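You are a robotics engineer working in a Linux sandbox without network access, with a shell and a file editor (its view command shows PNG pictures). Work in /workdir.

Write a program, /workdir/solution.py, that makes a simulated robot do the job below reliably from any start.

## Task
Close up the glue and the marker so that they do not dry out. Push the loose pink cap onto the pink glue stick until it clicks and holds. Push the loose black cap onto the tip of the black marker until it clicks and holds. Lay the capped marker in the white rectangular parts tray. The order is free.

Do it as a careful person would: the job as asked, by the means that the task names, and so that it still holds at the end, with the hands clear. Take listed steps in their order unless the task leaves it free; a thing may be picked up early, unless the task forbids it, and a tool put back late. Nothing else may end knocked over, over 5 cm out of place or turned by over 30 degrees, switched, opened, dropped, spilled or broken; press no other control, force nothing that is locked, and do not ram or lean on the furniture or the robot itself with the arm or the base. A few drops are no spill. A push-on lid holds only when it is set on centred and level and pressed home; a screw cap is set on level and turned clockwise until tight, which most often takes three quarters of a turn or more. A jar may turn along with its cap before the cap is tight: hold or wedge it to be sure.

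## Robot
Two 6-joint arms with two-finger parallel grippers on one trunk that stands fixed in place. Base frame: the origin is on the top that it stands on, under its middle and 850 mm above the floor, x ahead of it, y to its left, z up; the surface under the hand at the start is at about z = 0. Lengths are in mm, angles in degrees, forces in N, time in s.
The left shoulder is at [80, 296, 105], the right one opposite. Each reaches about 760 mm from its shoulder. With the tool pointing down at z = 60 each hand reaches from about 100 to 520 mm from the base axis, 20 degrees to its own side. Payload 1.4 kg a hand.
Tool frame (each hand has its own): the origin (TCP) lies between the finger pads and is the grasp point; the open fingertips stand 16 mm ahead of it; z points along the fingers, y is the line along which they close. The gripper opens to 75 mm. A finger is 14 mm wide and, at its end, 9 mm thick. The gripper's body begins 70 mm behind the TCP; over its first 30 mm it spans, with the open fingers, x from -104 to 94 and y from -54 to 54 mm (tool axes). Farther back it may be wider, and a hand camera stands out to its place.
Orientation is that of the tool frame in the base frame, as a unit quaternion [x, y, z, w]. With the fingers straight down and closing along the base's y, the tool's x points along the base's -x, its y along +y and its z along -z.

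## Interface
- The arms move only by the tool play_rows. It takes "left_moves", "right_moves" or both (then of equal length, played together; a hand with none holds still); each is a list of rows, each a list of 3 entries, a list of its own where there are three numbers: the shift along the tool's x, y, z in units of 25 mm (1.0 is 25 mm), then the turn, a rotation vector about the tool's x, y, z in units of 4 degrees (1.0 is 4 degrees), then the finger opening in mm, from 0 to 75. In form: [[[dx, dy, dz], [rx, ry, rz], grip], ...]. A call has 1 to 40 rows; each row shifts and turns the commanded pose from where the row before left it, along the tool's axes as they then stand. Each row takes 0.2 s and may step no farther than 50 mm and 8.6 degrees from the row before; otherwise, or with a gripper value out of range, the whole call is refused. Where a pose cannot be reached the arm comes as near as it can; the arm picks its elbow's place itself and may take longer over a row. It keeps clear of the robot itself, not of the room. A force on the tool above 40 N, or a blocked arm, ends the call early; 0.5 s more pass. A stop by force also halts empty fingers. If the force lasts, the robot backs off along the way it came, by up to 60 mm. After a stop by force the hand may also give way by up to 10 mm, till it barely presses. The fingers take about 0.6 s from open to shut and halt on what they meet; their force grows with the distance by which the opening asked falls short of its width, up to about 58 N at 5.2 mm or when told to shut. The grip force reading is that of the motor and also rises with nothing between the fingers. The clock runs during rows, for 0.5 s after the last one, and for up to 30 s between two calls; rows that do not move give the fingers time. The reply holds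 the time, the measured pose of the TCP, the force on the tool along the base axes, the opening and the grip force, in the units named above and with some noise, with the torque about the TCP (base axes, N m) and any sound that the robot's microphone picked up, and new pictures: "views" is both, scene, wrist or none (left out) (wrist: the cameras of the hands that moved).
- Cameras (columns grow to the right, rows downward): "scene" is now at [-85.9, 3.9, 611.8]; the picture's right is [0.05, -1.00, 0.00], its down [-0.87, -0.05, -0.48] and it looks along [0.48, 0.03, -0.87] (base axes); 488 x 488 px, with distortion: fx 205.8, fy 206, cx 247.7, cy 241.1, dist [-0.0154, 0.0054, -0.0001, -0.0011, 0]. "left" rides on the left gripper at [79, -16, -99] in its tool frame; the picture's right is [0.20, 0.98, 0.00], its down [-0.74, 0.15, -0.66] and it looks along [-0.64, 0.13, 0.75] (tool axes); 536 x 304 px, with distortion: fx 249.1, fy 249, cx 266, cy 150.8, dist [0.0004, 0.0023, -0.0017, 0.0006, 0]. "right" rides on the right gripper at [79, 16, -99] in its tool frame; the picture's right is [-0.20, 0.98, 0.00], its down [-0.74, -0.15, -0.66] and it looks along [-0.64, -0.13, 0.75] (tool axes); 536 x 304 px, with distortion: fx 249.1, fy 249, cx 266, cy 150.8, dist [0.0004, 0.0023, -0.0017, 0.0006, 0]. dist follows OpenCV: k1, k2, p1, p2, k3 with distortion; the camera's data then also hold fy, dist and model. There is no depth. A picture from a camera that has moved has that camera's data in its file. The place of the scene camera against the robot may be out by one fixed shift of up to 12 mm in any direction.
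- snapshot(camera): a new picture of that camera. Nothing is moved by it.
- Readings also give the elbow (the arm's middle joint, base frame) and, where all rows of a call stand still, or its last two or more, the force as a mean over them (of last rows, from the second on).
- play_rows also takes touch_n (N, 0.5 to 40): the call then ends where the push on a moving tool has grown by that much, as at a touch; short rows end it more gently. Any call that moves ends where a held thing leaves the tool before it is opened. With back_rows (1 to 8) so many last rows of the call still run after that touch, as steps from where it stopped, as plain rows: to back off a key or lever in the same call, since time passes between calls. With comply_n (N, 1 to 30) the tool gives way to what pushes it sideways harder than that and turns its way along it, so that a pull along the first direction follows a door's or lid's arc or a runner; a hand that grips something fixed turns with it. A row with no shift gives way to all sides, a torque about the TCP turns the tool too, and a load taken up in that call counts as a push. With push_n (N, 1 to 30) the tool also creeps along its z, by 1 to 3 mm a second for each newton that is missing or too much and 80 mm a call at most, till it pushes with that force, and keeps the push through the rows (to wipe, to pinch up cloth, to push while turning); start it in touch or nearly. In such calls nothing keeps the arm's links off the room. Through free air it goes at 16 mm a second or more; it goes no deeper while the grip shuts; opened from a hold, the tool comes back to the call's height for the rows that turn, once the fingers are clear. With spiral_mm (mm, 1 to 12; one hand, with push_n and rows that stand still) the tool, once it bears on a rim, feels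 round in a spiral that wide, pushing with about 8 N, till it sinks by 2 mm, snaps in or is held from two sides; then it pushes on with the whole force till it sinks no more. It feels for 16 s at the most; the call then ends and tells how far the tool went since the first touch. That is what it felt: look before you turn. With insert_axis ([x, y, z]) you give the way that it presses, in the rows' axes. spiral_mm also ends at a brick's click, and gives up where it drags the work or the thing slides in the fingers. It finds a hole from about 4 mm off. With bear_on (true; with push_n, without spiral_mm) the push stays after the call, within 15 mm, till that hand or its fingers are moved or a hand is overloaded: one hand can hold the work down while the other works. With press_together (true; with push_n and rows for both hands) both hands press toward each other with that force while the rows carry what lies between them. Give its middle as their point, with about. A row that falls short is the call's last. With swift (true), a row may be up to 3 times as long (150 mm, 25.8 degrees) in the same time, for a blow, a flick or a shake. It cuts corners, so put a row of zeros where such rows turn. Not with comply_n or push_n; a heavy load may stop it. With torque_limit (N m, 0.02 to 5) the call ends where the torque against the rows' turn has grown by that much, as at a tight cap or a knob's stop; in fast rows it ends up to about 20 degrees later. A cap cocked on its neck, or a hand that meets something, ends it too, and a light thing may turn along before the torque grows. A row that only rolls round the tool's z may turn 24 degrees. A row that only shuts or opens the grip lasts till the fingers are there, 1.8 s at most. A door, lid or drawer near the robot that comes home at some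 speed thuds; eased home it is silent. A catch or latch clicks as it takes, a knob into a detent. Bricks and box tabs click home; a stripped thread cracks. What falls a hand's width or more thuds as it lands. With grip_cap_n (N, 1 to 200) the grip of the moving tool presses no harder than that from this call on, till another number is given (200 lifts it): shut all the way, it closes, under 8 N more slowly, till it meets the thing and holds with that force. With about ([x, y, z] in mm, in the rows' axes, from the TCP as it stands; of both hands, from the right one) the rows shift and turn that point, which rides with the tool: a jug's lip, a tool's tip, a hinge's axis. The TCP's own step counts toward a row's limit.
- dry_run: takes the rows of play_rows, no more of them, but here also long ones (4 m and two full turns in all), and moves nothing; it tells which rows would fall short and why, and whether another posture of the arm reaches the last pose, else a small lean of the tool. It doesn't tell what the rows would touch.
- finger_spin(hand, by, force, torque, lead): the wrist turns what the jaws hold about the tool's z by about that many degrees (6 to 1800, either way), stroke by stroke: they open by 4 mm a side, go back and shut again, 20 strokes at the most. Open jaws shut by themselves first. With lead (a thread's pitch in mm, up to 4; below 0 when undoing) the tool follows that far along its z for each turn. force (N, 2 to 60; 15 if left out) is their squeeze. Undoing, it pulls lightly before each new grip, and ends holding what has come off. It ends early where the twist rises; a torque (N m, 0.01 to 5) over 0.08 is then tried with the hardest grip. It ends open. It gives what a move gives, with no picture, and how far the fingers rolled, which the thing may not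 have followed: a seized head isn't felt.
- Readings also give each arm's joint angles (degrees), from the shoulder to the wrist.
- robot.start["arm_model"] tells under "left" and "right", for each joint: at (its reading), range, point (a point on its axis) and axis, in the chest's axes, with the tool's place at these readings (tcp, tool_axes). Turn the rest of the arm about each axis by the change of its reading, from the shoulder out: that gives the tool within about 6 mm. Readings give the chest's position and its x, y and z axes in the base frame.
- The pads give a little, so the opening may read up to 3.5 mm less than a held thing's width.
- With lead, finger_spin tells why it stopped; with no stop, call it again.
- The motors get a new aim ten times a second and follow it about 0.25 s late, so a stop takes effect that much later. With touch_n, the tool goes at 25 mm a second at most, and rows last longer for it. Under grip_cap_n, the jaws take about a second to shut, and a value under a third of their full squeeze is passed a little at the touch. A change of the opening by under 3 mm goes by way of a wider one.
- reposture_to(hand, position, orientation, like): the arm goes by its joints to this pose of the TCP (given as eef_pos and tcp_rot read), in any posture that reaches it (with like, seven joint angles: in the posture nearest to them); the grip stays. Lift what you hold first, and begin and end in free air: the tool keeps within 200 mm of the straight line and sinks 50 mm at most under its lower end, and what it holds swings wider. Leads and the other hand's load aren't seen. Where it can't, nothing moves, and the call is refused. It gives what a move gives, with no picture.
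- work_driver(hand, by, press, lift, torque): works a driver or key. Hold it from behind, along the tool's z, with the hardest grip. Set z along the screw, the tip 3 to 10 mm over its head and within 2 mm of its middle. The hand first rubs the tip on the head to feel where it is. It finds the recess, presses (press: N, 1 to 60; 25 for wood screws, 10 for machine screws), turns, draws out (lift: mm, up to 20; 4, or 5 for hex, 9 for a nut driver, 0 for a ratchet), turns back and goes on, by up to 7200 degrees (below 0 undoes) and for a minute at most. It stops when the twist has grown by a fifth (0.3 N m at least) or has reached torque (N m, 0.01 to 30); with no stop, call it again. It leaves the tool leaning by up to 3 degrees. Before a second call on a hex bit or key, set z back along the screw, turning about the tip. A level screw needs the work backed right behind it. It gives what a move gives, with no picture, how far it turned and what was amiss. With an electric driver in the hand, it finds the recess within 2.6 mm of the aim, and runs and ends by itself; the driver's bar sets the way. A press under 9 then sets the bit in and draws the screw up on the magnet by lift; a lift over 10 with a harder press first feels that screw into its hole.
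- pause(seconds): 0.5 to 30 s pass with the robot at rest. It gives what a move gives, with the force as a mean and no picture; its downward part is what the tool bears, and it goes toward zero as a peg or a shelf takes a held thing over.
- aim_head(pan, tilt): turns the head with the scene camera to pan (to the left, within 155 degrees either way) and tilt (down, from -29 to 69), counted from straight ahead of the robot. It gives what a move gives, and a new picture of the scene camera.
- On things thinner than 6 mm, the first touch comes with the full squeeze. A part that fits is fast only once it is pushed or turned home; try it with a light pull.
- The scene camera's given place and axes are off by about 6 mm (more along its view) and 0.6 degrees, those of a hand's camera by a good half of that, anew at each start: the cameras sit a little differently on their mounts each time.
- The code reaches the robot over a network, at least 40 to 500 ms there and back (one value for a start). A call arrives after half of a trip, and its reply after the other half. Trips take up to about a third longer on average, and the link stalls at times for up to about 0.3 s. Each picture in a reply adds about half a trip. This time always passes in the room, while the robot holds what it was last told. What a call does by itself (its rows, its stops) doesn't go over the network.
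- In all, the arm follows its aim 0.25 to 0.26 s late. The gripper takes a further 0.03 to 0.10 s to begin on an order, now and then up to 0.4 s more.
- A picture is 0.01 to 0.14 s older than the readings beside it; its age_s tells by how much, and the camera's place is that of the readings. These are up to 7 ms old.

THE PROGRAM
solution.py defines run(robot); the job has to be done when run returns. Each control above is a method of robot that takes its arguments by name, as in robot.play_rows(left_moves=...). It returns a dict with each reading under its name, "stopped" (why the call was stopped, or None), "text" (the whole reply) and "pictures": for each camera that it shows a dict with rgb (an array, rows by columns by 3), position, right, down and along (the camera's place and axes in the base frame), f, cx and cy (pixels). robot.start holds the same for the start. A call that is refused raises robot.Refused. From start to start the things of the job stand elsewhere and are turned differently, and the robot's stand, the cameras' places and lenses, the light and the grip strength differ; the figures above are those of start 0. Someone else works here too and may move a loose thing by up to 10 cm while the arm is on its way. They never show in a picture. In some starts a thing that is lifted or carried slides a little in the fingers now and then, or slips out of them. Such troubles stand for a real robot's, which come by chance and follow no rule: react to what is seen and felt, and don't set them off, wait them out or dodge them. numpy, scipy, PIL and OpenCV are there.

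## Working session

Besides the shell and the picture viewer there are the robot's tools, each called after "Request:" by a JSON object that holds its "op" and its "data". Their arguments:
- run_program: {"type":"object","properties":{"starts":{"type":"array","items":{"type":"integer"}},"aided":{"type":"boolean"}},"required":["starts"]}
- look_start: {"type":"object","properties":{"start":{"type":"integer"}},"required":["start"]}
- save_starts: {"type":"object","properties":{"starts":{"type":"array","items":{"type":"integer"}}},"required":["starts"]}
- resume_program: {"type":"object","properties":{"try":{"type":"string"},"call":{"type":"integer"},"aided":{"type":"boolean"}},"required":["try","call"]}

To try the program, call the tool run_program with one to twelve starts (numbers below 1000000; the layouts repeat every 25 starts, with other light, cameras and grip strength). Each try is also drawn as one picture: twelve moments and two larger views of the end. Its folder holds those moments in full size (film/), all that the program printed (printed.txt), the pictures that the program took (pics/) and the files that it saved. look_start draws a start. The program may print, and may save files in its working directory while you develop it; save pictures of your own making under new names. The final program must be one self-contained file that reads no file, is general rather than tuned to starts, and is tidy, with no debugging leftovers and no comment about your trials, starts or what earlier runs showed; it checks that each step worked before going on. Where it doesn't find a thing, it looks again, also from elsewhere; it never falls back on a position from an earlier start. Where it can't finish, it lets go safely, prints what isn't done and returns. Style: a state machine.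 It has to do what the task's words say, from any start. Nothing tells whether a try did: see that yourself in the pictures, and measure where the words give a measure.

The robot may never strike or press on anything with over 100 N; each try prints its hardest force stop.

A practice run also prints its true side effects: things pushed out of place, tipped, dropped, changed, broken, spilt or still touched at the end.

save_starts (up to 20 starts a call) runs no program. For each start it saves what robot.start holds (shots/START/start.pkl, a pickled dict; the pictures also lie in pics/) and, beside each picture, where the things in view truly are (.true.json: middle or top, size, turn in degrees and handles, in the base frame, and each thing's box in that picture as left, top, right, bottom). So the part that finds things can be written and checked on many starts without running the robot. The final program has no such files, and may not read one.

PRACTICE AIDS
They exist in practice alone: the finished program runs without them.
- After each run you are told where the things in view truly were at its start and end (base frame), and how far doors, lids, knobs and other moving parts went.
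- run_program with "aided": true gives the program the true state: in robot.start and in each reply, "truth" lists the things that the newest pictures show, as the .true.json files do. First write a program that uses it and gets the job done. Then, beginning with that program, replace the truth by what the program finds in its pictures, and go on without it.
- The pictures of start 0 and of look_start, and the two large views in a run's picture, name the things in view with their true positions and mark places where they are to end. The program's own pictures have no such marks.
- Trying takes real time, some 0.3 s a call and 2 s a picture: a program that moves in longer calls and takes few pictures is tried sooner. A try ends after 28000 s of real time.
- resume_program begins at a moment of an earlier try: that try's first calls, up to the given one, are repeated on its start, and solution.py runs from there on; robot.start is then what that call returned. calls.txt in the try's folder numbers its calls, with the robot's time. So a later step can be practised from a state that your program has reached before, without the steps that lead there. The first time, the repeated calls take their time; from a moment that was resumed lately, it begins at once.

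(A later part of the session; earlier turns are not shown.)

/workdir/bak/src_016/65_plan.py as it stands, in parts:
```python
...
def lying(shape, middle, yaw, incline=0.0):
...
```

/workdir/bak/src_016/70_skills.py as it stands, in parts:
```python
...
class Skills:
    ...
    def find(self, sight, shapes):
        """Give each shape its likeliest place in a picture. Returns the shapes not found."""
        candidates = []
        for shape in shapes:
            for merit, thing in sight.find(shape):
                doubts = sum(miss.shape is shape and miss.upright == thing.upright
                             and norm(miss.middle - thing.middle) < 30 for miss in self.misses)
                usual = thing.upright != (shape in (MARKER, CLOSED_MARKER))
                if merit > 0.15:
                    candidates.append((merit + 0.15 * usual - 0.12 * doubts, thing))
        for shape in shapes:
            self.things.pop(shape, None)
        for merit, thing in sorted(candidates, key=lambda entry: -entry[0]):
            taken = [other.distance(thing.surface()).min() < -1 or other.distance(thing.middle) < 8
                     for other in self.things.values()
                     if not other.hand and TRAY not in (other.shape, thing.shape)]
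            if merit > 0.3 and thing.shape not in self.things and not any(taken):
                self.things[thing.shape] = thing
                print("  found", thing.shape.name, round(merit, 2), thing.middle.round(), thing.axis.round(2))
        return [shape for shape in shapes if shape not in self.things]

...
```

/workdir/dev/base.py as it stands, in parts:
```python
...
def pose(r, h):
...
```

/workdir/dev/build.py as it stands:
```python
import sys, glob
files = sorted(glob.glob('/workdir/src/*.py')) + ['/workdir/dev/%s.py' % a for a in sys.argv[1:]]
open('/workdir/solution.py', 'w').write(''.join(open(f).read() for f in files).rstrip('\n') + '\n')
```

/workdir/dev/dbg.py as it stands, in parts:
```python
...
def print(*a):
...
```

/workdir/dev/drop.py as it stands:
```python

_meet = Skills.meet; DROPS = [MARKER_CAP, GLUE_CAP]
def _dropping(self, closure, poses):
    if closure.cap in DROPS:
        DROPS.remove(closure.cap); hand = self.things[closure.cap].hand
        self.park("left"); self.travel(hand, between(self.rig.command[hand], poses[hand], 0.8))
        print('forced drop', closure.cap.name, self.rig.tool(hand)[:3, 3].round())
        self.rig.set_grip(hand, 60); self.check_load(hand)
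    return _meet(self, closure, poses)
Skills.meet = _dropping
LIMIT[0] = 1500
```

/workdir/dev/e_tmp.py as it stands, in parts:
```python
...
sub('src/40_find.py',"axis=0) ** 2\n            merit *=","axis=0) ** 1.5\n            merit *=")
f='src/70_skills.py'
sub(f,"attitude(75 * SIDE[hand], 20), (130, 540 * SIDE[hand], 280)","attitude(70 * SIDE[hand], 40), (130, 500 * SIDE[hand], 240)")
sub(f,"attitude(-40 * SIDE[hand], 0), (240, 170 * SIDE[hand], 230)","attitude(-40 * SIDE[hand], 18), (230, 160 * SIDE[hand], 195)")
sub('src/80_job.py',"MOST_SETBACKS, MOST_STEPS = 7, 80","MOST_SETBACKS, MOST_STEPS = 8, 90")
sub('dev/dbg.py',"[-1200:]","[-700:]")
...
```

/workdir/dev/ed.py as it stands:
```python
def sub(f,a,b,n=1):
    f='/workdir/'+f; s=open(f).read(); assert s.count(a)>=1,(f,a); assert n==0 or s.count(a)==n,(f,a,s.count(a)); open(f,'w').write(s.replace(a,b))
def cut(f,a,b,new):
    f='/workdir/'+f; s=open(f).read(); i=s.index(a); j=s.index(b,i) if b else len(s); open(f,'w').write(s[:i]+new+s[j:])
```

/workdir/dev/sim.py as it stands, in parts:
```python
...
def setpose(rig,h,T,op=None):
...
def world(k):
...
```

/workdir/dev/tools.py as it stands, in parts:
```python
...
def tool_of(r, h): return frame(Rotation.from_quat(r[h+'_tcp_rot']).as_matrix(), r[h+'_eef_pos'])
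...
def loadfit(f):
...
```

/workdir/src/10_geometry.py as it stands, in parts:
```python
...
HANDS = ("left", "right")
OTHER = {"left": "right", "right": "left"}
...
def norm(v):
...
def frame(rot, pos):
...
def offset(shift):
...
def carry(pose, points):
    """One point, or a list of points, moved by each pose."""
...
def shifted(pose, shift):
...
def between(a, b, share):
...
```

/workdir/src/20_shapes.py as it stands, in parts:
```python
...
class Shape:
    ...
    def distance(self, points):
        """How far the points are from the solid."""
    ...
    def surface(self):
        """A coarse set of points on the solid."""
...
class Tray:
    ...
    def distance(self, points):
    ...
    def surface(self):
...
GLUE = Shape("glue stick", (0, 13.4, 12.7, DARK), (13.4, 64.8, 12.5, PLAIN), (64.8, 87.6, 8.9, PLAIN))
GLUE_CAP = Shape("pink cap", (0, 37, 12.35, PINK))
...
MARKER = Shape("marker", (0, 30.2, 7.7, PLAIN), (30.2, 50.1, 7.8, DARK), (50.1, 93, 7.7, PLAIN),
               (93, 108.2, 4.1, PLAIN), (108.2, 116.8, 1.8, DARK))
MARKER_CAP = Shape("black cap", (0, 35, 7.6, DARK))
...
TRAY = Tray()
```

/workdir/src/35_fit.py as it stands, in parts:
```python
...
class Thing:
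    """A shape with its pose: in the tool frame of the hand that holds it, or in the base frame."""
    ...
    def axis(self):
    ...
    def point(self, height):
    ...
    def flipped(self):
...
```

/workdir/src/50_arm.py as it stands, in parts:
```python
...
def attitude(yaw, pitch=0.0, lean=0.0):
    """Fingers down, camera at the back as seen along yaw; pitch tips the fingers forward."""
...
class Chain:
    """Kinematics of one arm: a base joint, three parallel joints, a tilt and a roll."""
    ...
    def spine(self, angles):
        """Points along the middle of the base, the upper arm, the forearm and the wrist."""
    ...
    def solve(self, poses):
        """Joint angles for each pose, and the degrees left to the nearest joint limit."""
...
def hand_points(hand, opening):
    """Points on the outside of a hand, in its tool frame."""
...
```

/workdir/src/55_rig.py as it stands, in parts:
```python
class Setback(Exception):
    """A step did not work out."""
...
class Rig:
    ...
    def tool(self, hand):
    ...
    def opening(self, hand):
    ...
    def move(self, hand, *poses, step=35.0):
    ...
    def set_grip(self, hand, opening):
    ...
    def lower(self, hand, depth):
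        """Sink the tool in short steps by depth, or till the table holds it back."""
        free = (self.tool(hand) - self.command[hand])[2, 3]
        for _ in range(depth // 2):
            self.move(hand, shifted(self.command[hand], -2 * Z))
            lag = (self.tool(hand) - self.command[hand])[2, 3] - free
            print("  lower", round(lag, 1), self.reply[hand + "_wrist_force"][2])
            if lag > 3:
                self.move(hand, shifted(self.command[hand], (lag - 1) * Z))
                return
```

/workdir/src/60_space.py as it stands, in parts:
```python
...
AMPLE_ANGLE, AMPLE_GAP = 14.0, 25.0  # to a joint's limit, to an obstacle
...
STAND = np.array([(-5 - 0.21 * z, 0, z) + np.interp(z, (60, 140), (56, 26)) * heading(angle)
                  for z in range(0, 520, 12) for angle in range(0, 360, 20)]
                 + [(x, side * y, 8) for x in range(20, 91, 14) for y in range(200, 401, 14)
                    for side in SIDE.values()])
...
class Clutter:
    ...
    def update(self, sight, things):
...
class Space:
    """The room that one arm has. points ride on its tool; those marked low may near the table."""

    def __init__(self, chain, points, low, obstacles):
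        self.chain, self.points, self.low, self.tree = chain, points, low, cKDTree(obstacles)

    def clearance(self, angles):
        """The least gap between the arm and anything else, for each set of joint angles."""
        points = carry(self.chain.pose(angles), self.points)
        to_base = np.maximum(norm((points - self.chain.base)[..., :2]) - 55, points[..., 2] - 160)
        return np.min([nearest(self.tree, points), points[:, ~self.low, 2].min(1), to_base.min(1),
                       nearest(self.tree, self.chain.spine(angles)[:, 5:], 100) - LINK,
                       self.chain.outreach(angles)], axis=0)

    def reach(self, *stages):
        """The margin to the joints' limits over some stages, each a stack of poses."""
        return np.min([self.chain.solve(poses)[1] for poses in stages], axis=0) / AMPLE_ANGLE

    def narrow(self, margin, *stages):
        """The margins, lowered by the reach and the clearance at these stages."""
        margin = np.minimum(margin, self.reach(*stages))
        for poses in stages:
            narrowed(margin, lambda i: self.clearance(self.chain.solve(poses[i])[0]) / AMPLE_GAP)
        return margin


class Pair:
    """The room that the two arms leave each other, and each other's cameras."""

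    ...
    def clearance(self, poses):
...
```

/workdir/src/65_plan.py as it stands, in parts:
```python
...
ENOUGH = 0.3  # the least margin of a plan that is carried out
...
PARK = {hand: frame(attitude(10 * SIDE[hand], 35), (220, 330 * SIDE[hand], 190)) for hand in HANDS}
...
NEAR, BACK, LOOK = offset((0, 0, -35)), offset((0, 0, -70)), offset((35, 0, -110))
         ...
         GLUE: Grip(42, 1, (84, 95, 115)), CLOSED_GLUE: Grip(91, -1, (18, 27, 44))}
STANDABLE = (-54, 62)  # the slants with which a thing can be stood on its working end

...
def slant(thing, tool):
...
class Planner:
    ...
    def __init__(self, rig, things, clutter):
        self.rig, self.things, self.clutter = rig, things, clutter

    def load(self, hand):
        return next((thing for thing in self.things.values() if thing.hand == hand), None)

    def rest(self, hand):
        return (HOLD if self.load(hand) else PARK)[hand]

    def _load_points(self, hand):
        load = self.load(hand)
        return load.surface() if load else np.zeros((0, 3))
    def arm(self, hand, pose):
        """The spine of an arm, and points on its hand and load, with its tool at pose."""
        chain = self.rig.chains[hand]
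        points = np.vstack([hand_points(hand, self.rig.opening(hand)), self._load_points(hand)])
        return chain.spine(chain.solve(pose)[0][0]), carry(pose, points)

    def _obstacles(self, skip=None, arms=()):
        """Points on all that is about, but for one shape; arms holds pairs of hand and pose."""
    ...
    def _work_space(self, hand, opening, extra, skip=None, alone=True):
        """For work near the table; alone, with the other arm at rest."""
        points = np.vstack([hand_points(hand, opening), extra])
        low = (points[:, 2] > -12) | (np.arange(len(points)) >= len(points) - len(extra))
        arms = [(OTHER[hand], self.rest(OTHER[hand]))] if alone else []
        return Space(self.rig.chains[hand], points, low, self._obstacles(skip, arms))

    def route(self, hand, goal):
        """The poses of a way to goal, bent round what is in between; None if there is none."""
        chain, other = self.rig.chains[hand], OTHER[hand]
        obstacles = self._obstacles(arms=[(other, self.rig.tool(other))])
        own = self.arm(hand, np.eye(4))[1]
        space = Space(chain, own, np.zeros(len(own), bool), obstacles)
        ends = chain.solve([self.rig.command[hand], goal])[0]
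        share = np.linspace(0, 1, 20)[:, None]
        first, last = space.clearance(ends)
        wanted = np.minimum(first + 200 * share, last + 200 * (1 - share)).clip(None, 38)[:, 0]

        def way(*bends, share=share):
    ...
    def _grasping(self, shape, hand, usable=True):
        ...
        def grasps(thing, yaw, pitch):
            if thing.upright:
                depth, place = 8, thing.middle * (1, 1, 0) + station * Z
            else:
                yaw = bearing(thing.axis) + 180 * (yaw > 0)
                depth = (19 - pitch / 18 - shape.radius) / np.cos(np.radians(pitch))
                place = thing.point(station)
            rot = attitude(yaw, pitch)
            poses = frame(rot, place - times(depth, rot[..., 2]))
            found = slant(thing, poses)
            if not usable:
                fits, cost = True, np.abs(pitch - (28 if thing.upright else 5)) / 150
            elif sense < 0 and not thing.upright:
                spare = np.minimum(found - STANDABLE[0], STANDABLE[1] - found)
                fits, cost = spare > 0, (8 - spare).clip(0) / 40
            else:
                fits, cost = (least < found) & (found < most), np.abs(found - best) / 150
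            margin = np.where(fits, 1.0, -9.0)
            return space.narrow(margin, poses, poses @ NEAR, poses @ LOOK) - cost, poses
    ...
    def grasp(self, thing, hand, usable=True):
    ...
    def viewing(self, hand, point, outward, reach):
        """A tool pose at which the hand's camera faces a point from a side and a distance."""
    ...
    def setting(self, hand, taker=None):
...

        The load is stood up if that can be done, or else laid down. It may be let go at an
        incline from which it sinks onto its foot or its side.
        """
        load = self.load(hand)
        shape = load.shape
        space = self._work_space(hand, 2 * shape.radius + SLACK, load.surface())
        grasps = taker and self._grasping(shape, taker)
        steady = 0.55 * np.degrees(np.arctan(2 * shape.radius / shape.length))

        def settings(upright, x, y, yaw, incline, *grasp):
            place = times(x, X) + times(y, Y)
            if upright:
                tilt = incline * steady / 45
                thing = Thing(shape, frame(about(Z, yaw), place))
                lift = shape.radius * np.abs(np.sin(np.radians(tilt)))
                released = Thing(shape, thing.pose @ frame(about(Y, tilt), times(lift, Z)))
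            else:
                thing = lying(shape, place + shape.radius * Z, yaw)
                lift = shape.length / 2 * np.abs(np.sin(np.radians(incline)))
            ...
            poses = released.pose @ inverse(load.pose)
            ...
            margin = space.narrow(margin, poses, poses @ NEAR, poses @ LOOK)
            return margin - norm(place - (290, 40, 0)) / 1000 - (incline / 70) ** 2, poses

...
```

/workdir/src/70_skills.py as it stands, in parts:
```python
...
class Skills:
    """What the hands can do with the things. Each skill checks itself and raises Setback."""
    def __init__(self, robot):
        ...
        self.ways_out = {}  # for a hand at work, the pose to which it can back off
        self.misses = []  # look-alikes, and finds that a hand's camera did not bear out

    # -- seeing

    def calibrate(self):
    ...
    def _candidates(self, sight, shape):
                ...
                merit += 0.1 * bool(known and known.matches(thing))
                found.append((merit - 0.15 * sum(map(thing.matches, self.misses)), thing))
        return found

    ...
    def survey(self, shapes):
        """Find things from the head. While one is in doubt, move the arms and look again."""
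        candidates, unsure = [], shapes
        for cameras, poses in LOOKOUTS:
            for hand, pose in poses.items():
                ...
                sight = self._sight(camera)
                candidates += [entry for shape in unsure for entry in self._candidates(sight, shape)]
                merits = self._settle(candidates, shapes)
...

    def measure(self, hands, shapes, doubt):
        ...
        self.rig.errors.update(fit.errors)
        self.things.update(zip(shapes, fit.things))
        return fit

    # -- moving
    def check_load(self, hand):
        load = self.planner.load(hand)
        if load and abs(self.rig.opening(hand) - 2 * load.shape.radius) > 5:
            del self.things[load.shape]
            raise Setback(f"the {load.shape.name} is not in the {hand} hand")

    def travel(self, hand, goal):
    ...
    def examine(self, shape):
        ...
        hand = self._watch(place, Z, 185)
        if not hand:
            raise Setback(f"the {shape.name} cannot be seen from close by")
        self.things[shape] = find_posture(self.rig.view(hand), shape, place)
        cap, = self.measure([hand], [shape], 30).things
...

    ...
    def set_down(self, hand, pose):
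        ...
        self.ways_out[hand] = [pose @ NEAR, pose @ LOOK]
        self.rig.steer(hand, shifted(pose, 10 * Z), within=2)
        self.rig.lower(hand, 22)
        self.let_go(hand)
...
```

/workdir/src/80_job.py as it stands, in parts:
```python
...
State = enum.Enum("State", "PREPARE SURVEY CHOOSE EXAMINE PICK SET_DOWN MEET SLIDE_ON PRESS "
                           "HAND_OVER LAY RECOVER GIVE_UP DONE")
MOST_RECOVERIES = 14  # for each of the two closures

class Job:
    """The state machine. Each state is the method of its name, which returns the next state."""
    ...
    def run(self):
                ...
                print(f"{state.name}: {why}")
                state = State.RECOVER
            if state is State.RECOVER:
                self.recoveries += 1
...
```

```bash
cd /workdir/dev; grep -h "  ! " ../runs/025_start24/trace.txt | tail -2 | cut -c1-500; cat > t47.py <<'EOF'
from tools import *
L=pickle.load(open('/workdir/runs/025_start24/log.pkl','rb'))
s=pickle.load(open('/workdir/shots/24/start.pkl','rb'))
for r,c,hs in L:
    if 'out of reach' in r['text']:
        h=hs[0]; print(r['text'][-900:]); ch=Chain(s['arm_model'][h],np.array(s['chest position'])); a,room=ch.solve(c[h]); print(h,r[h+'_joint angles'],ch.spine(np.array(r[h+'_joint angles'])[[0,1,3,4,5,6]]).round(),tool_of(r,h).round(2)); break
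for run,ns in (('025_start26',(41,55,71,87,103,117,133,147,212)),('025_start25',(22,39,60,76,91,136)),('025_start22',(31,)),('025_start23',(148,223))):
    o=[]
    for n in ns:
        d=loadfit(f'/workdir/runs/{run}/fit{n:03d}.pkl'); a,b=d['things'][0],d['out'][0]
        o.append('%d: %.0f>%.0f st %.0f dp %.0f'%(n,slant(a,np.eye(4)),slant(b,np.eye(4)),-b.point(0)[0]/b.axis[0],b.point(-b.point(0)[0]/b.axis[0])[2]))
    print(run,' | '.join(o))
EOF
python t47.py
```

```text
  ! 329.9 stopped in row 15 (left hand): the held thing left the tool; the commanded pose is now the measured one ['heard: thud']
  ! 713.6 None ['heard: thud']
21.7, 332.4, 190.5]
left_tcp_rot: [-0.077, 0.951, 0.028, 0.298]
left_wrist_force: [0.2, -0.6, 0.6]
left_moment: [0.01, 0.01, -0.02]
left_opening: 75.2
left_grasp_force: 0.1
left_joint angles: [-11.7, -43.2, 0.0, 119.8, 68.6, 89.1, -2.1]
left_elbow: [-98.2, 266.0, 296.8]
right_eef_pos: [134.0, -199.7, 73.3]
right_tcp_rot: [0.801, -0.594, -0.067, 0.005]
right_wrist_force: [0.1, -0.7, -0.4]
right_moment: [-0.06, -0.01, 0.05]
right_opening: 74.7
right_grasp_force: 0.2
right_joint angles: [58.3, -26.5, 0.0, 135.9, 70.6, 82.3, -48.6]
right_elbow: [12.8, -384.0, 343.7]
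right hand out of reach, approached as far as the arm can: row 3 (row 3: the arm would meet the robot's body; short by 14.0 mm and 0.0 degrees)
right joints allow a turn about the tool's z of: [20.0, 0.0]
chest position: [0.1, -0.1, 105.1]
chest axes: [[1.0, 0.0, 0.0], [0.0, 1.0, 0.0], [0.0, 0.0, 1.0]]
head pan, tilt: [7.0, 60.3]
right [58.3, -26.5, 0.0, 135.9, 70.6, 82.3, -48.6] [[  60. -300.   50.]
 [  71. -283.  105.]
 [  55. -308.  164.]
 [  40. -333.  223.]
 [  24. -358.  282.]
 [   9. -383.  341.]
 [  42. -330.  335.]
 [  75. -277.  329.]
 [ 108. -223.  323.]
 [ 141. -170.  317.]
 [ 161. -136.  243.]] [[   0.28   -0.95   -0.11  134.  ]
 [  -0.95   -0.29    0.07 -199.7 ]
 [  -0.1     0.09   -0.99   73.3 ]
 [   0.      0.      0.      1.  ]]
025_start26 41: 64>66 st 26 dp 14 | 55: 63>65 st 26 dp 14 | 71: -53>-54 st 26 dp 13 | 87: -53>-54 st 26 dp 14 | 103: -54>-54 st 28 dp 12 | 117: -54>-54 st 25 dp 15 | 133: -54>-54 st 29 dp 11 | 147: -53>-53 st 26 dp 14 | 212: -48>-51 st 27 dp 4
025_start25 22: -54>-55 st 27 dp 15 | 39: -54>-58 st 24 dp 14 | 60: -54>-59 st 24 dp 17 | 76: -55>-55 st 27 dp 12 | 91: -53>-54 st 27 dp 15 | 136: -52>-52 st 27 dp 6
025_start22 31: -52>-52 st 25 dp 15
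025_start23 148: 59>55 st 24 dp 20 | 223: -53>-56 st 24 dp 8
```

```bash
cd /workdir/dev; for s in 22 23 25 26; do echo "-- $s"; python tr.py 025 $s -1 9999 v | grep "^SET_DOWN" | sed 's/RECOVER.*//; s/SET_DOWN | plan//' | cut -c1-200; done; grep -n "  ! " ../runs/025_start23/trace.txt | cut -c1-150; tail -3 ../runs/025_start23/printed.txt | cut -c1-300; head -5 ../runs/025_start23/calls.txt | cut -c1-200; ls ../runs/025_start23 | grep -v ^fit
```

```text
-- 22
 0.47 [282. 41. 38.] l0.2/1.5 l-0.2/1.7 l1.0/2.0 l2.9/1.9 l4.6/4.3 
-- 23
 0.8 [257. 50. 23.] l0.4/1.2 l-0.1/2.0 l0.6/0.8 l0.1/0.8 l0.2/0.4 l0.5/2.0 l1.2/1.2 l2.2/3.3 l3.7/6.6 
 0.86 [281. 31. 39.] l0.6/0.6 l1.2/1.4 l0.3/2.2 l0.8/1.4 l0.8/1.8 l1.0/2.3 l0.8/1.6 l0.4/2.6 l0.4/1.7 l0.5/2.0 l1.7/2.2 
 0.67 [259. 16. 22.] l0.1/1.8 l0.0/1.7 l-0.4/1.8 l-0.2/0.2 l0.1/0.8 l1.0/3.7 l2.7/9.4 l3.9/12.0 
 0.42 [293. 40. 33.] l0.6/0.7 l1.8/1.7 l1.9/1.5 l2.0/0.4 l1.8/0.8 l2.7/0.3 l2.3/2.9 l3.9/3.8 
-- 25
 0.82 [264. 39. 22.] l0.0/0.7 l0.1/0.4 l-0.1/1.0 l0.6/3.7 l2.2/8.1 l2.5/7.4 l4.0/12.0 
 0.83 [273. 43. 19.] l1.1/1.6 l1.6/1.1 l2.0/4.6 l3.7/8.6 
 0.81 [263. 54. 22.] l0.2/2.0 l-0.2/0.3 l0.7/4.5 l2.2/9.8 l4.1/12.9 
 0.81 [257. 23. 21.] l0.6/-0.1 l1.4/1.6 l2.4/1.6 l1.9/2.3 l3.4/6.3 
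 0.32 [274. 34. 39.] l-0.5/1.7 l-0.6/1.5 l0.9/3.0 l2.8/3.6 l4.4/5.3 
 0.63 [269. 29. 34.] l0.0/2.5 l0.1/1.8 l0.0/1.3 l0.4/2.6 l2.2/3.9 l3.7/6.4 
-- 26
 0.42 [213. -56. 21.] l-0.7/0.9 l-0.6/1.5 l0.5/6.6 l2.1/13.1 l3.7/18.6 
 0.6 [232. -31. 21.] l1.2/3.1 l2.3/4.8 l4.0/7.3 
 0.83 [299. 28. 24.] l1.2/2.6 l0.6/1.3 l2.2/1.2 l1.6/0.8 l2.9/4.5 l4.4/4.4 
 0.82 [301. 38. 21.] l1.7/0.8 l1.5/2.5 l2.6/8.8 l3.9/10.7 
 0.82 [303. 38. 20.] l-0.2/1.6 l0.7/1.6 l0.6/-0.2 l1.4/5.3 l2.9/6.6 l4.6/9.4 
 0.84 [280. 24. 18.] l1.7/4.9 l3.5/9.1 
 0.79 [322. 55. 23.] l0.4/1.6 l-0.0/0.2 l0.7/5.4 l2.4/5.8 l2.8/8.2 l3.7/10.8 
 0.81 [275. 4. 18.] l2.2/-0.4 l2.1/3.2 l3.7/8.9 
 0.31 [254. -24. 38.] l0.8/0.3 l2.0/3.8 l3.9/7.0 
 0.74 [286. -12. 22.] l-0.2/0.3 l-1.0/0.8 l-1.5/-0.1 l-1.6/1.5 l-0.8/0.7 l-0.9/2.1 l0.0/4.8 l1.7/7.1 l3.4/10.8 
 0.64 [242. 14. 33.] l0.1/0.8 l1.4/2.6 l0.5/0.4 l1.0/1.6 l0.6/1.3 l1.0/1.5 l1.2/2.0 l2.8/4.9 l4.4/6.6 
43:  ! 90.0 None ['heard: thud']
377:  ! 768.6 None ['heard: snap']
516:  ! 1206.2 None ['heard: thud']
592:  ! 1344.9 None ['heard: snap']
the right hand | PICK: the black cap is not where it was expec | PICK: the black cap is not where it was expec | PICK: the black cap is not where it was expec | PICK: the black cap is not where it was expec | PICK: the black cap is not where it was expec | PICK: the pink cap is not in the right hand
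1 2.4 s play_rows
2 2.7 s snapshot
3 3.1 s snapshot
4 4.7 s play_rows
5 4.9 s snapshot
calls.txt
film.png
log.pkl
printed.txt
solution.py
trace.txt
```

```bash
cd /workdir/dev; cat > /tmp/e.py <<'EOF'
from ed import *
f='src/55_rig.py'
cut(f,"""        free = (self.tool(hand) - self.command[hand])[2, 3]""",None,'''        heights = [self.tool(hand)[2, 3]]
        for _ in range(depth // 2):
            self.move(hand, shifted(self.command[hand], -2 * Z))
            heights.append(self.tool(hand)[2, 3])
            print("  lower", round(heights[-2] - heights[-1], 1), self.reply[hand + "_wrist_force"][2])
            if len(heights) > 2 and heights[-3] - heights[-1] < 1.3:
                self.move(hand, shifted(self.command[hand], 2 * Z))
                return


''')
f='src/60_space.py'
sub(f,'''    """The room that one arm has. points ride on its tool; those marked low may near the table."""

    def __init__(self, chain, points, low, obstacles):
        self.chain, self.points, self.low, self.tree = chain, points, low, cKDTree(obstacles)
''','''    """The room that one arm has. points ride on its tool; those marked low may near the table.

    failures are the tool poses at which a step went wrong before.
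    """

    def __init__(self, chain, points, low, obstacles, failures=()):
        self.chain, self.points, self.low, self.tree = chain, points, low, cKDTree(obstacles)
        self.failures = failures
''')
sub(f,'''        """The margins, lowered by the reach and the clearance at these stages."""''','''        """The margins, lowered by the reach, the clearance and the failures at these stages."""''')
sub(f,'''/ AMPLE_GAP)
        return margin
''','''/ AMPLE_GAP)
        for failure in self.failures:
            apart = carry(np.array(stages), 150 * np.eye(3)) - carry(failure, 150 * np.eye(3))
            margin -= 0.4 * np.exp(-(apart ** 2).sum((2, 3)).min(0) / 100 ** 2)
        return margin
''')
f='src/65_plan.py'
sub(f,"STANDABLE = (-54, 62)","STANDABLE = (-50, 60)")
sub(f,"(8 - spare).clip(0) / 40","(5 - spare).clip(0) / 50")
sub(f,"steady = 0.55 *","steady = 0.62 *")
sub(f,"(incline / 70) ** 2","(incline / 85) ** 2")
sub(f,"""        self.rig, self.things, self.clutter = rig, things, clutter
""","""        self.rig, self.things, self.clutter = rig, things, clutter
        self.goals = {}  # where each hand was last sent
        self.failures = {hand: [] for hand in HANDS}

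    def note_failure(self):
        \"\"\"Have later plans shun the poses to which the hands were last sent.\"\"\"
        while self.goals:
            hand, goal = self.goals.popitem()
            self.failures[hand].append(goal)
""")
sub(f,"low, self._obstacles(skip, arms))","low, self._obstacles(skip, arms), self.failures[hand])")
sub(f,"""        chain, other = self.rig.chains[hand], OTHER[hand]
        obstacles""","""        chain, other, self.goals[hand] = self.rig.chains[hand], OTHER[hand], goal
        obstacles""")
f='src/70_skills.py'
sub(f,"""did not bear out

""","""did not bear out
        self.last_places = {}  # where each thing was last seen from close by, or held

""")
sub(f,"""                found.append((merit - 0.15 * sum(map(thing.matches, self.misses)), thing))
""","""                merit -= 0.15 * sum(map(thing.matches, self.misses))
                strayed = norm(thing.middle - self.last_places.get(shape, thing.middle))
                found.append((merit - np.interp(strayed, (200, 550), (0, 0.35)), thing))
""")
sub(f,"        candidates, unsure = [], shapes\n","        candidates = []\n")
sub(f,"for shape in unsure for entry in","for shape in shapes for entry in")
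sub(f,"""        self.things.update(zip(shapes, fit.things))
""","""        self.things.update(zip(shapes, fit.things))
        self.last_places.update((thing.shape, thing.middle) for thing in fit.placed)
""")
sub(f,"""        if load and abs(self.rig.opening(hand) - 2 * load.shape.radius) > 5:
            del self.things[load.shape]
            raise Setback(f"the {load.shape.name} is not in the {hand} hand")
""","""        if load:
            self.last_places[load.shape] = self.rig.tool(hand)[:3, 3] * (1, 1, 0)
            if abs(self.rig.opening(hand) - 2 * load.shape.radius) > 5:
                del self.things[load.shape]
                raise Setback(f"the {load.shape.name} is not in the {hand} hand")
""")
sub(f,"""        if not hand:
            raise Setback(f"the {shape.name} cannot""","""        if not hand:
            self.misses.append(self.things.pop(shape))
            raise Setback(f"the {shape.name} cannot""")
sub(f,"""shifted(pose, 10 * Z), within=2)
        self.rig.lower(hand, 22)""","""shifted(pose, 12 * Z), within=2)
        self.rig.lower(hand, 36)""")
f='src/80_job.py'
sub(f,"MOST_RECOVERIES = 14","MOST_RECOVERIES = 24")
sub(f,"""                state = State.RECOVER
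            if state""","""                self.planner.note_failure()
                state = State.RECOVER
            if state""")
EOF
PYTHONPATH=. python /tmp/e.py; cat > t48.py <<'EOF'
from sim import *
rig,things,P,S,T=world(22)
for h in HANDS: setpose(rig,h,PARK[h])
del things[MARKER],things[MARKER_CAP]
th=things[GLUE_CAP]=Thing(GLUE_CAP,offset((136,-231,0))).flipped(); things[GLUE]=Thing(GLUE,offset((186,-109,0)))
for i in range(4):
    ps={h:P.grasp(th,h,False) for h in HANDS}; h=max(ps,key=lambda h:ps[h].margin); p=ps[h]
    t0=time.time(); r=P.route(h,p.pose@LOOK); ch=rig.chains[h]
    print({h:round(p.margin,2) for h,p in ps.items()},h,ch.solve([PARK[h],p.pose@LOOK])[0].round().tolist(),r is not None,'%.1fs'%(time.time()-t0)); P.note_failure()
EOF
OMP_NUM_THREADS=1 python t48.py
```

```text
{'left': np.float64(0.52), 'right': np.float64(-0.28)} left [[-11.0, -44.0, 120.0, 69.0, 89.0, -1.0], [79.0, 6.0, 118.0, 10.0, 85.0, -5.0]] False 1.0s
{'left': np.float64(0.37), 'right': np.float64(-0.28)} left [[-11.0, -44.0, 120.0, 69.0, 89.0, -1.0], [61.0, 40.0, 65.0, 63.0, 46.0, -72.0]] False 0.0s
{'left': np.float64(0.19), 'right': np.float64(-0.28)} left [[-11.0, -44.0, 120.0, 69.0, 89.0, -1.0], [96.0, 21.0, 92.0, 37.0, 119.0, 40.0]] True 0.8s
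{'left': np.float64(0.12), 'right': np.float64(-0.28)} left [[-11.0, -44.0, 120.0, 69.0, 89.0, -1.0], [73.0, 14.0, 101.0, 28.0, 72.0, -23.0]] True 0.8s
```

```bash
cd /workdir/dev; cat >> t48.py <<'EOF'
P.failures={h:[] for h in HANDS}
p=P.grasp(th,'left',False); h='left'; ch=rig.chains[h]; own=P.arm(h,np.eye(4))[1]
e=ch.solve([PARK[h],p.pose@LOOK])[0]; A=e[0]+np.linspace(0,1,20)[:,None]*(e[1]-e[0])
for name,obs in (('all',P._obstacles(arms=[('right',PARK['right'])])),('noarm',P._obstacles()),('stand',STAND)):
    print(name,Space(ch,own,np.zeros(len(own),bool),obs).clearance(A).round())
print(ch.pose(A)[:,:3,3].round().tolist())
EOF
OMP_NUM_THREADS=1 python t48.py | tail -4
```

```text
all [44. 42. 39. 36. 44. 45. 45. 45. 45. 45. 45. 45. 45. 45. 45. 45. 19. 20.  5.  5.]
noarm [44. 42. 39. 36. 44. 45. 45. 45. 45. 45. 45. 45. 45. 45. 45. 45. 19. 20.  5.  5.]
stand [44. 42. 39. 36. 44. 45. 45. 45. 45. 45. 45. 45. 45. 45. 45. 45. 45. 45. 45. 45.]
[[220.0, 330.0, 190.0], [238.0, 318.0, 189.0], [255.0, 303.0, 188.0], [270.0, 285.0, 186.0], [284.0, 265.0, 184.0], [295.0, 243.0, 181.0], [304.0, 219.0, 177.0], [310.0, 192.0, 173.0], [314.0, 165.0, 168.0], [314.0, 136.0, 163.0], [310.0, 107.0, 157.0], [304.0, 77.0, 150.0], [293.0, 47.0, 143.0], [280.0, 18.0, 136.0], [262.0, -10.0, 128.0], [242.0, -37.0, 120.0], [218.0, -62.0, 111.0], [191.0, -84.0, 102.0], [161.0, -105.0, 92.0], [128.0, -122.0, 82.0]]
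```

```bash
cd /workdir/dev; cat > /tmp/e.py <<'EOF'
from ed import *
f='src/65_plan.py'
sub(f,"""        chain = self.rig.chains[hand]
        points = np.vstack([hand_points(hand, self.rig.opening(hand)), self._load_points(hand)])
""","""        chain, opening = self.rig.chains[hand], self.rig.grip[hand] or self.rig.opening(hand)
        points = np.vstack([hand_points(hand, opening), self._load_points(hand)])
""")
EOF
PYTHONPATH=. python /tmp/e.py; cat > t49.py <<'EOF'
# Monte Carlo: where can a dropped cap be dealt with?
from sim import *
seed=int(sys.argv[1]); rng=np.random.default_rng(seed); t00=time.time()
while time.time()-t00<400:
    k=int(rng.integers(25)); rig,things,P,S,T=world(k)
    for h in HANDS: setpose(rig,h,PARK[h])
    del things[MARKER]; base=dict(things)
    for rep in range(6):
        things.update(base); shape=(MARKER_CAP,GLUE_CAP)[rng.integers(2)]
        c=np.array([270,20,0]) if shape is MARKER_CAP else things[GLUE].point(0)
        pos=c+np.r_[rng.normal(size=2)*100,0]; kind=rng.choice(3,p=(.7,.15,.15)); yaw=rng.uniform(0,360)
        th=lying(shape,pos+shape.radius*Z,yaw) if kind==0 else Thing(shape,offset(pos))
        if kind==2: th=th.flipped()
        things[shape]=th
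        if cKDTree(P._obstacles(shape)).query(th.surface())[0].min()<4 and things[TRAY].distance(th.middle)>-15 or min(norm(pos-ch.base) for ch in rig.chains.values())<80: continue
        o='%d %s %s k%d yaw %.0f:'%(k,shape.name[0],pos[:2].round(),kind,yaw)
        v=max(P.viewing(h,pos,Z,185).margin for h in HANDS); o+=' view %.2f'%v
        ends=[max(P.viewing(h,th.point(z),out,175).margin for h in HANDS) for z,out in (((shape.length,th.axis),(0,-th.axis)) if kind==0 else ((shape.length*(kind==1),Z),))]
        o+=' ends %s'%np.round(ends,2)
        u=max(P.grasp(th,h).margin for h in HANDS); o+=' use %.2f'%u
        a=1
        if u<ENOUGH: a=max(P.grasp(th,h,False).margin for h in HANDS); o+=' any %.2f'%a
        print(o,'BAD' if min(v,max(ends))<ENOUGH or a<0.05 else 'meh' if a<ENOUGH else '',flush=True)
EOF
export OMP_NUM_THREADS=1; python t49.py 1 > /tmp/o1 & python t49.py 2 > /tmp/o2; wait; cat /tmp/o1 /tmp/o2 | wc -l;  cat /tmp/o1 /tmp/o2 | grep -c any; cat /tmp/o1 /tmp/o2 | grep "BAD\|meh"
```

```text
112
58
11 b [  -1. -169.] k0 yaw 100: view 0.98 ends [0.49 0.53] use -0.74 any 0.21 meh
19 b [ 286. -194.] k0 yaw 250: view 0.70 ends [0.3  0.67] use 0.11 any 0.09 meh
24 p [32. 70.] k0 yaw 161: view 0.57 ends [0.38 0.73] use 0.01 any 0.12 meh
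15 b [-1. 24.] k0 yaw 202: view 0.20 ends [0.15 0.21] use -0.03 any 0.05 BAD
16 p [209.  20.] k0 yaw 130: view 1.00 ends [0.91 0.95] use 0.12 any 0.12 meh
16 p [  6. 175.] k0 yaw 218: view 0.93 ends [0.7  0.43] use -0.64 any -0.00 BAD
17 p [582.  88.] k0 yaw 71: view 0.94 ends [0.67 0.6 ] use -4.57 any -1.72 BAD
17 p [325.  43.] k0 yaw 300: view 0.99 ends [0.85 0.77] use 0.12 any 0.11 meh
20 p [ 144. -303.] k2 yaw 201: view 0.07 ends [-0.01] use -9.81 any -0.04 BAD
17 p [388. -28.] k0 yaw 226: view 0.98 ends [1.   0.69] use 0.08 any 0.17 meh
9 p [296.  37.] k0 yaw 106: view 0.99 ends [0.65 0.93] use 0.06 any 0.11 meh
6 b [363. -65.] k0 yaw 102: view 0.98 ends [0.5  0.88] use 0.09 any 0.20 meh
6 b [  97. -177.] k0 yaw 264: view 0.98 ends [-0.    0.84] use -1.63 any 0.19 meh
6 b [298. -78.] k0 yaw 356: view 1.00 ends [0.54 0.49] use -2.37 any 0.11 meh
10 b [ 154. -171.] k2 yaw 331: view 0.74 ends [0.82] use -9.79 any 0.24 meh
```

```bash
cd /workdir/dev; cat > mkdrop.py <<'EOF'
import pickle,sys
EV={}
for a in sys.argv[1:]:
    k,e=a.split(':'); EV[tuple(pickle.load(open(f'/workdir/shots/{k}/start.pkl','rb'))['left_eef_pos'])]=e
open('drop.py','w').write('''
EV = %r
DROPS = []
_jinit = Job.__init__
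def _jnew(self, robot):
    _jinit(self, robot); DROPS.extend(EV.get(tuple(robot.start['left_eef_pos']), '')); print('events', DROPS)
Job.__init__ = _jnew
def _drop(S, hand, goal):
    S.travel(hand, between(S.rig.command[hand], goal, 0.7))
    print('forced drop', S.rig.tool(hand)[:3, 3].round())
    S.rig.set_grip(hand, 60); S.check_load(hand)
_meet = Skills.meet
def _dropping(self, closure, poses):
    for key, shape in (('b', MARKER_CAP), ('p', GLUE_CAP), ('m', MARKER)):
        if key in DROPS and shape in closure[:2]:
            DROPS.remove(key); hand = self.things[shape].hand; _drop(self, hand, poses[hand])
    return _meet(self, closure, poses)
Skills.meet = _dropping
_lay = Skills.lay_in_tray
def _laydrop(self, hand, pose):
    if 'c' in DROPS:
        DROPS.remove('c'); _drop(self, hand, pose @ LOOK)
    return _lay(self, hand, pose)
Skills.lay_in_tray = _laydrop
_choose = Job.choose
def _topple(self):
    if 't' in DROPS:
        DROPS.remove('t'); S = self.skills; foot = self.things[GLUE].point(0); S.rig.grip['right'] = 20
        pose = frame(attitude(0, 10), foot + (-12, -60, 78)); S.travel('right', pose)
        S.rig.move('right', shifted(pose, 75 * Y), step=8); S.rig.move('right', shifted(pose, (0, 60, 70))); print('forced topple')
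        return State.RECOVER
    return _choose(self)
Job.choose = _topple
LIMIT[0] = 1200
''' % EV)
EOF
python mkdrop.py 27:b 28:p 29:c 30:t 31:bp 32:cm; python build.py dbg drop
```

```text
(no output)
```

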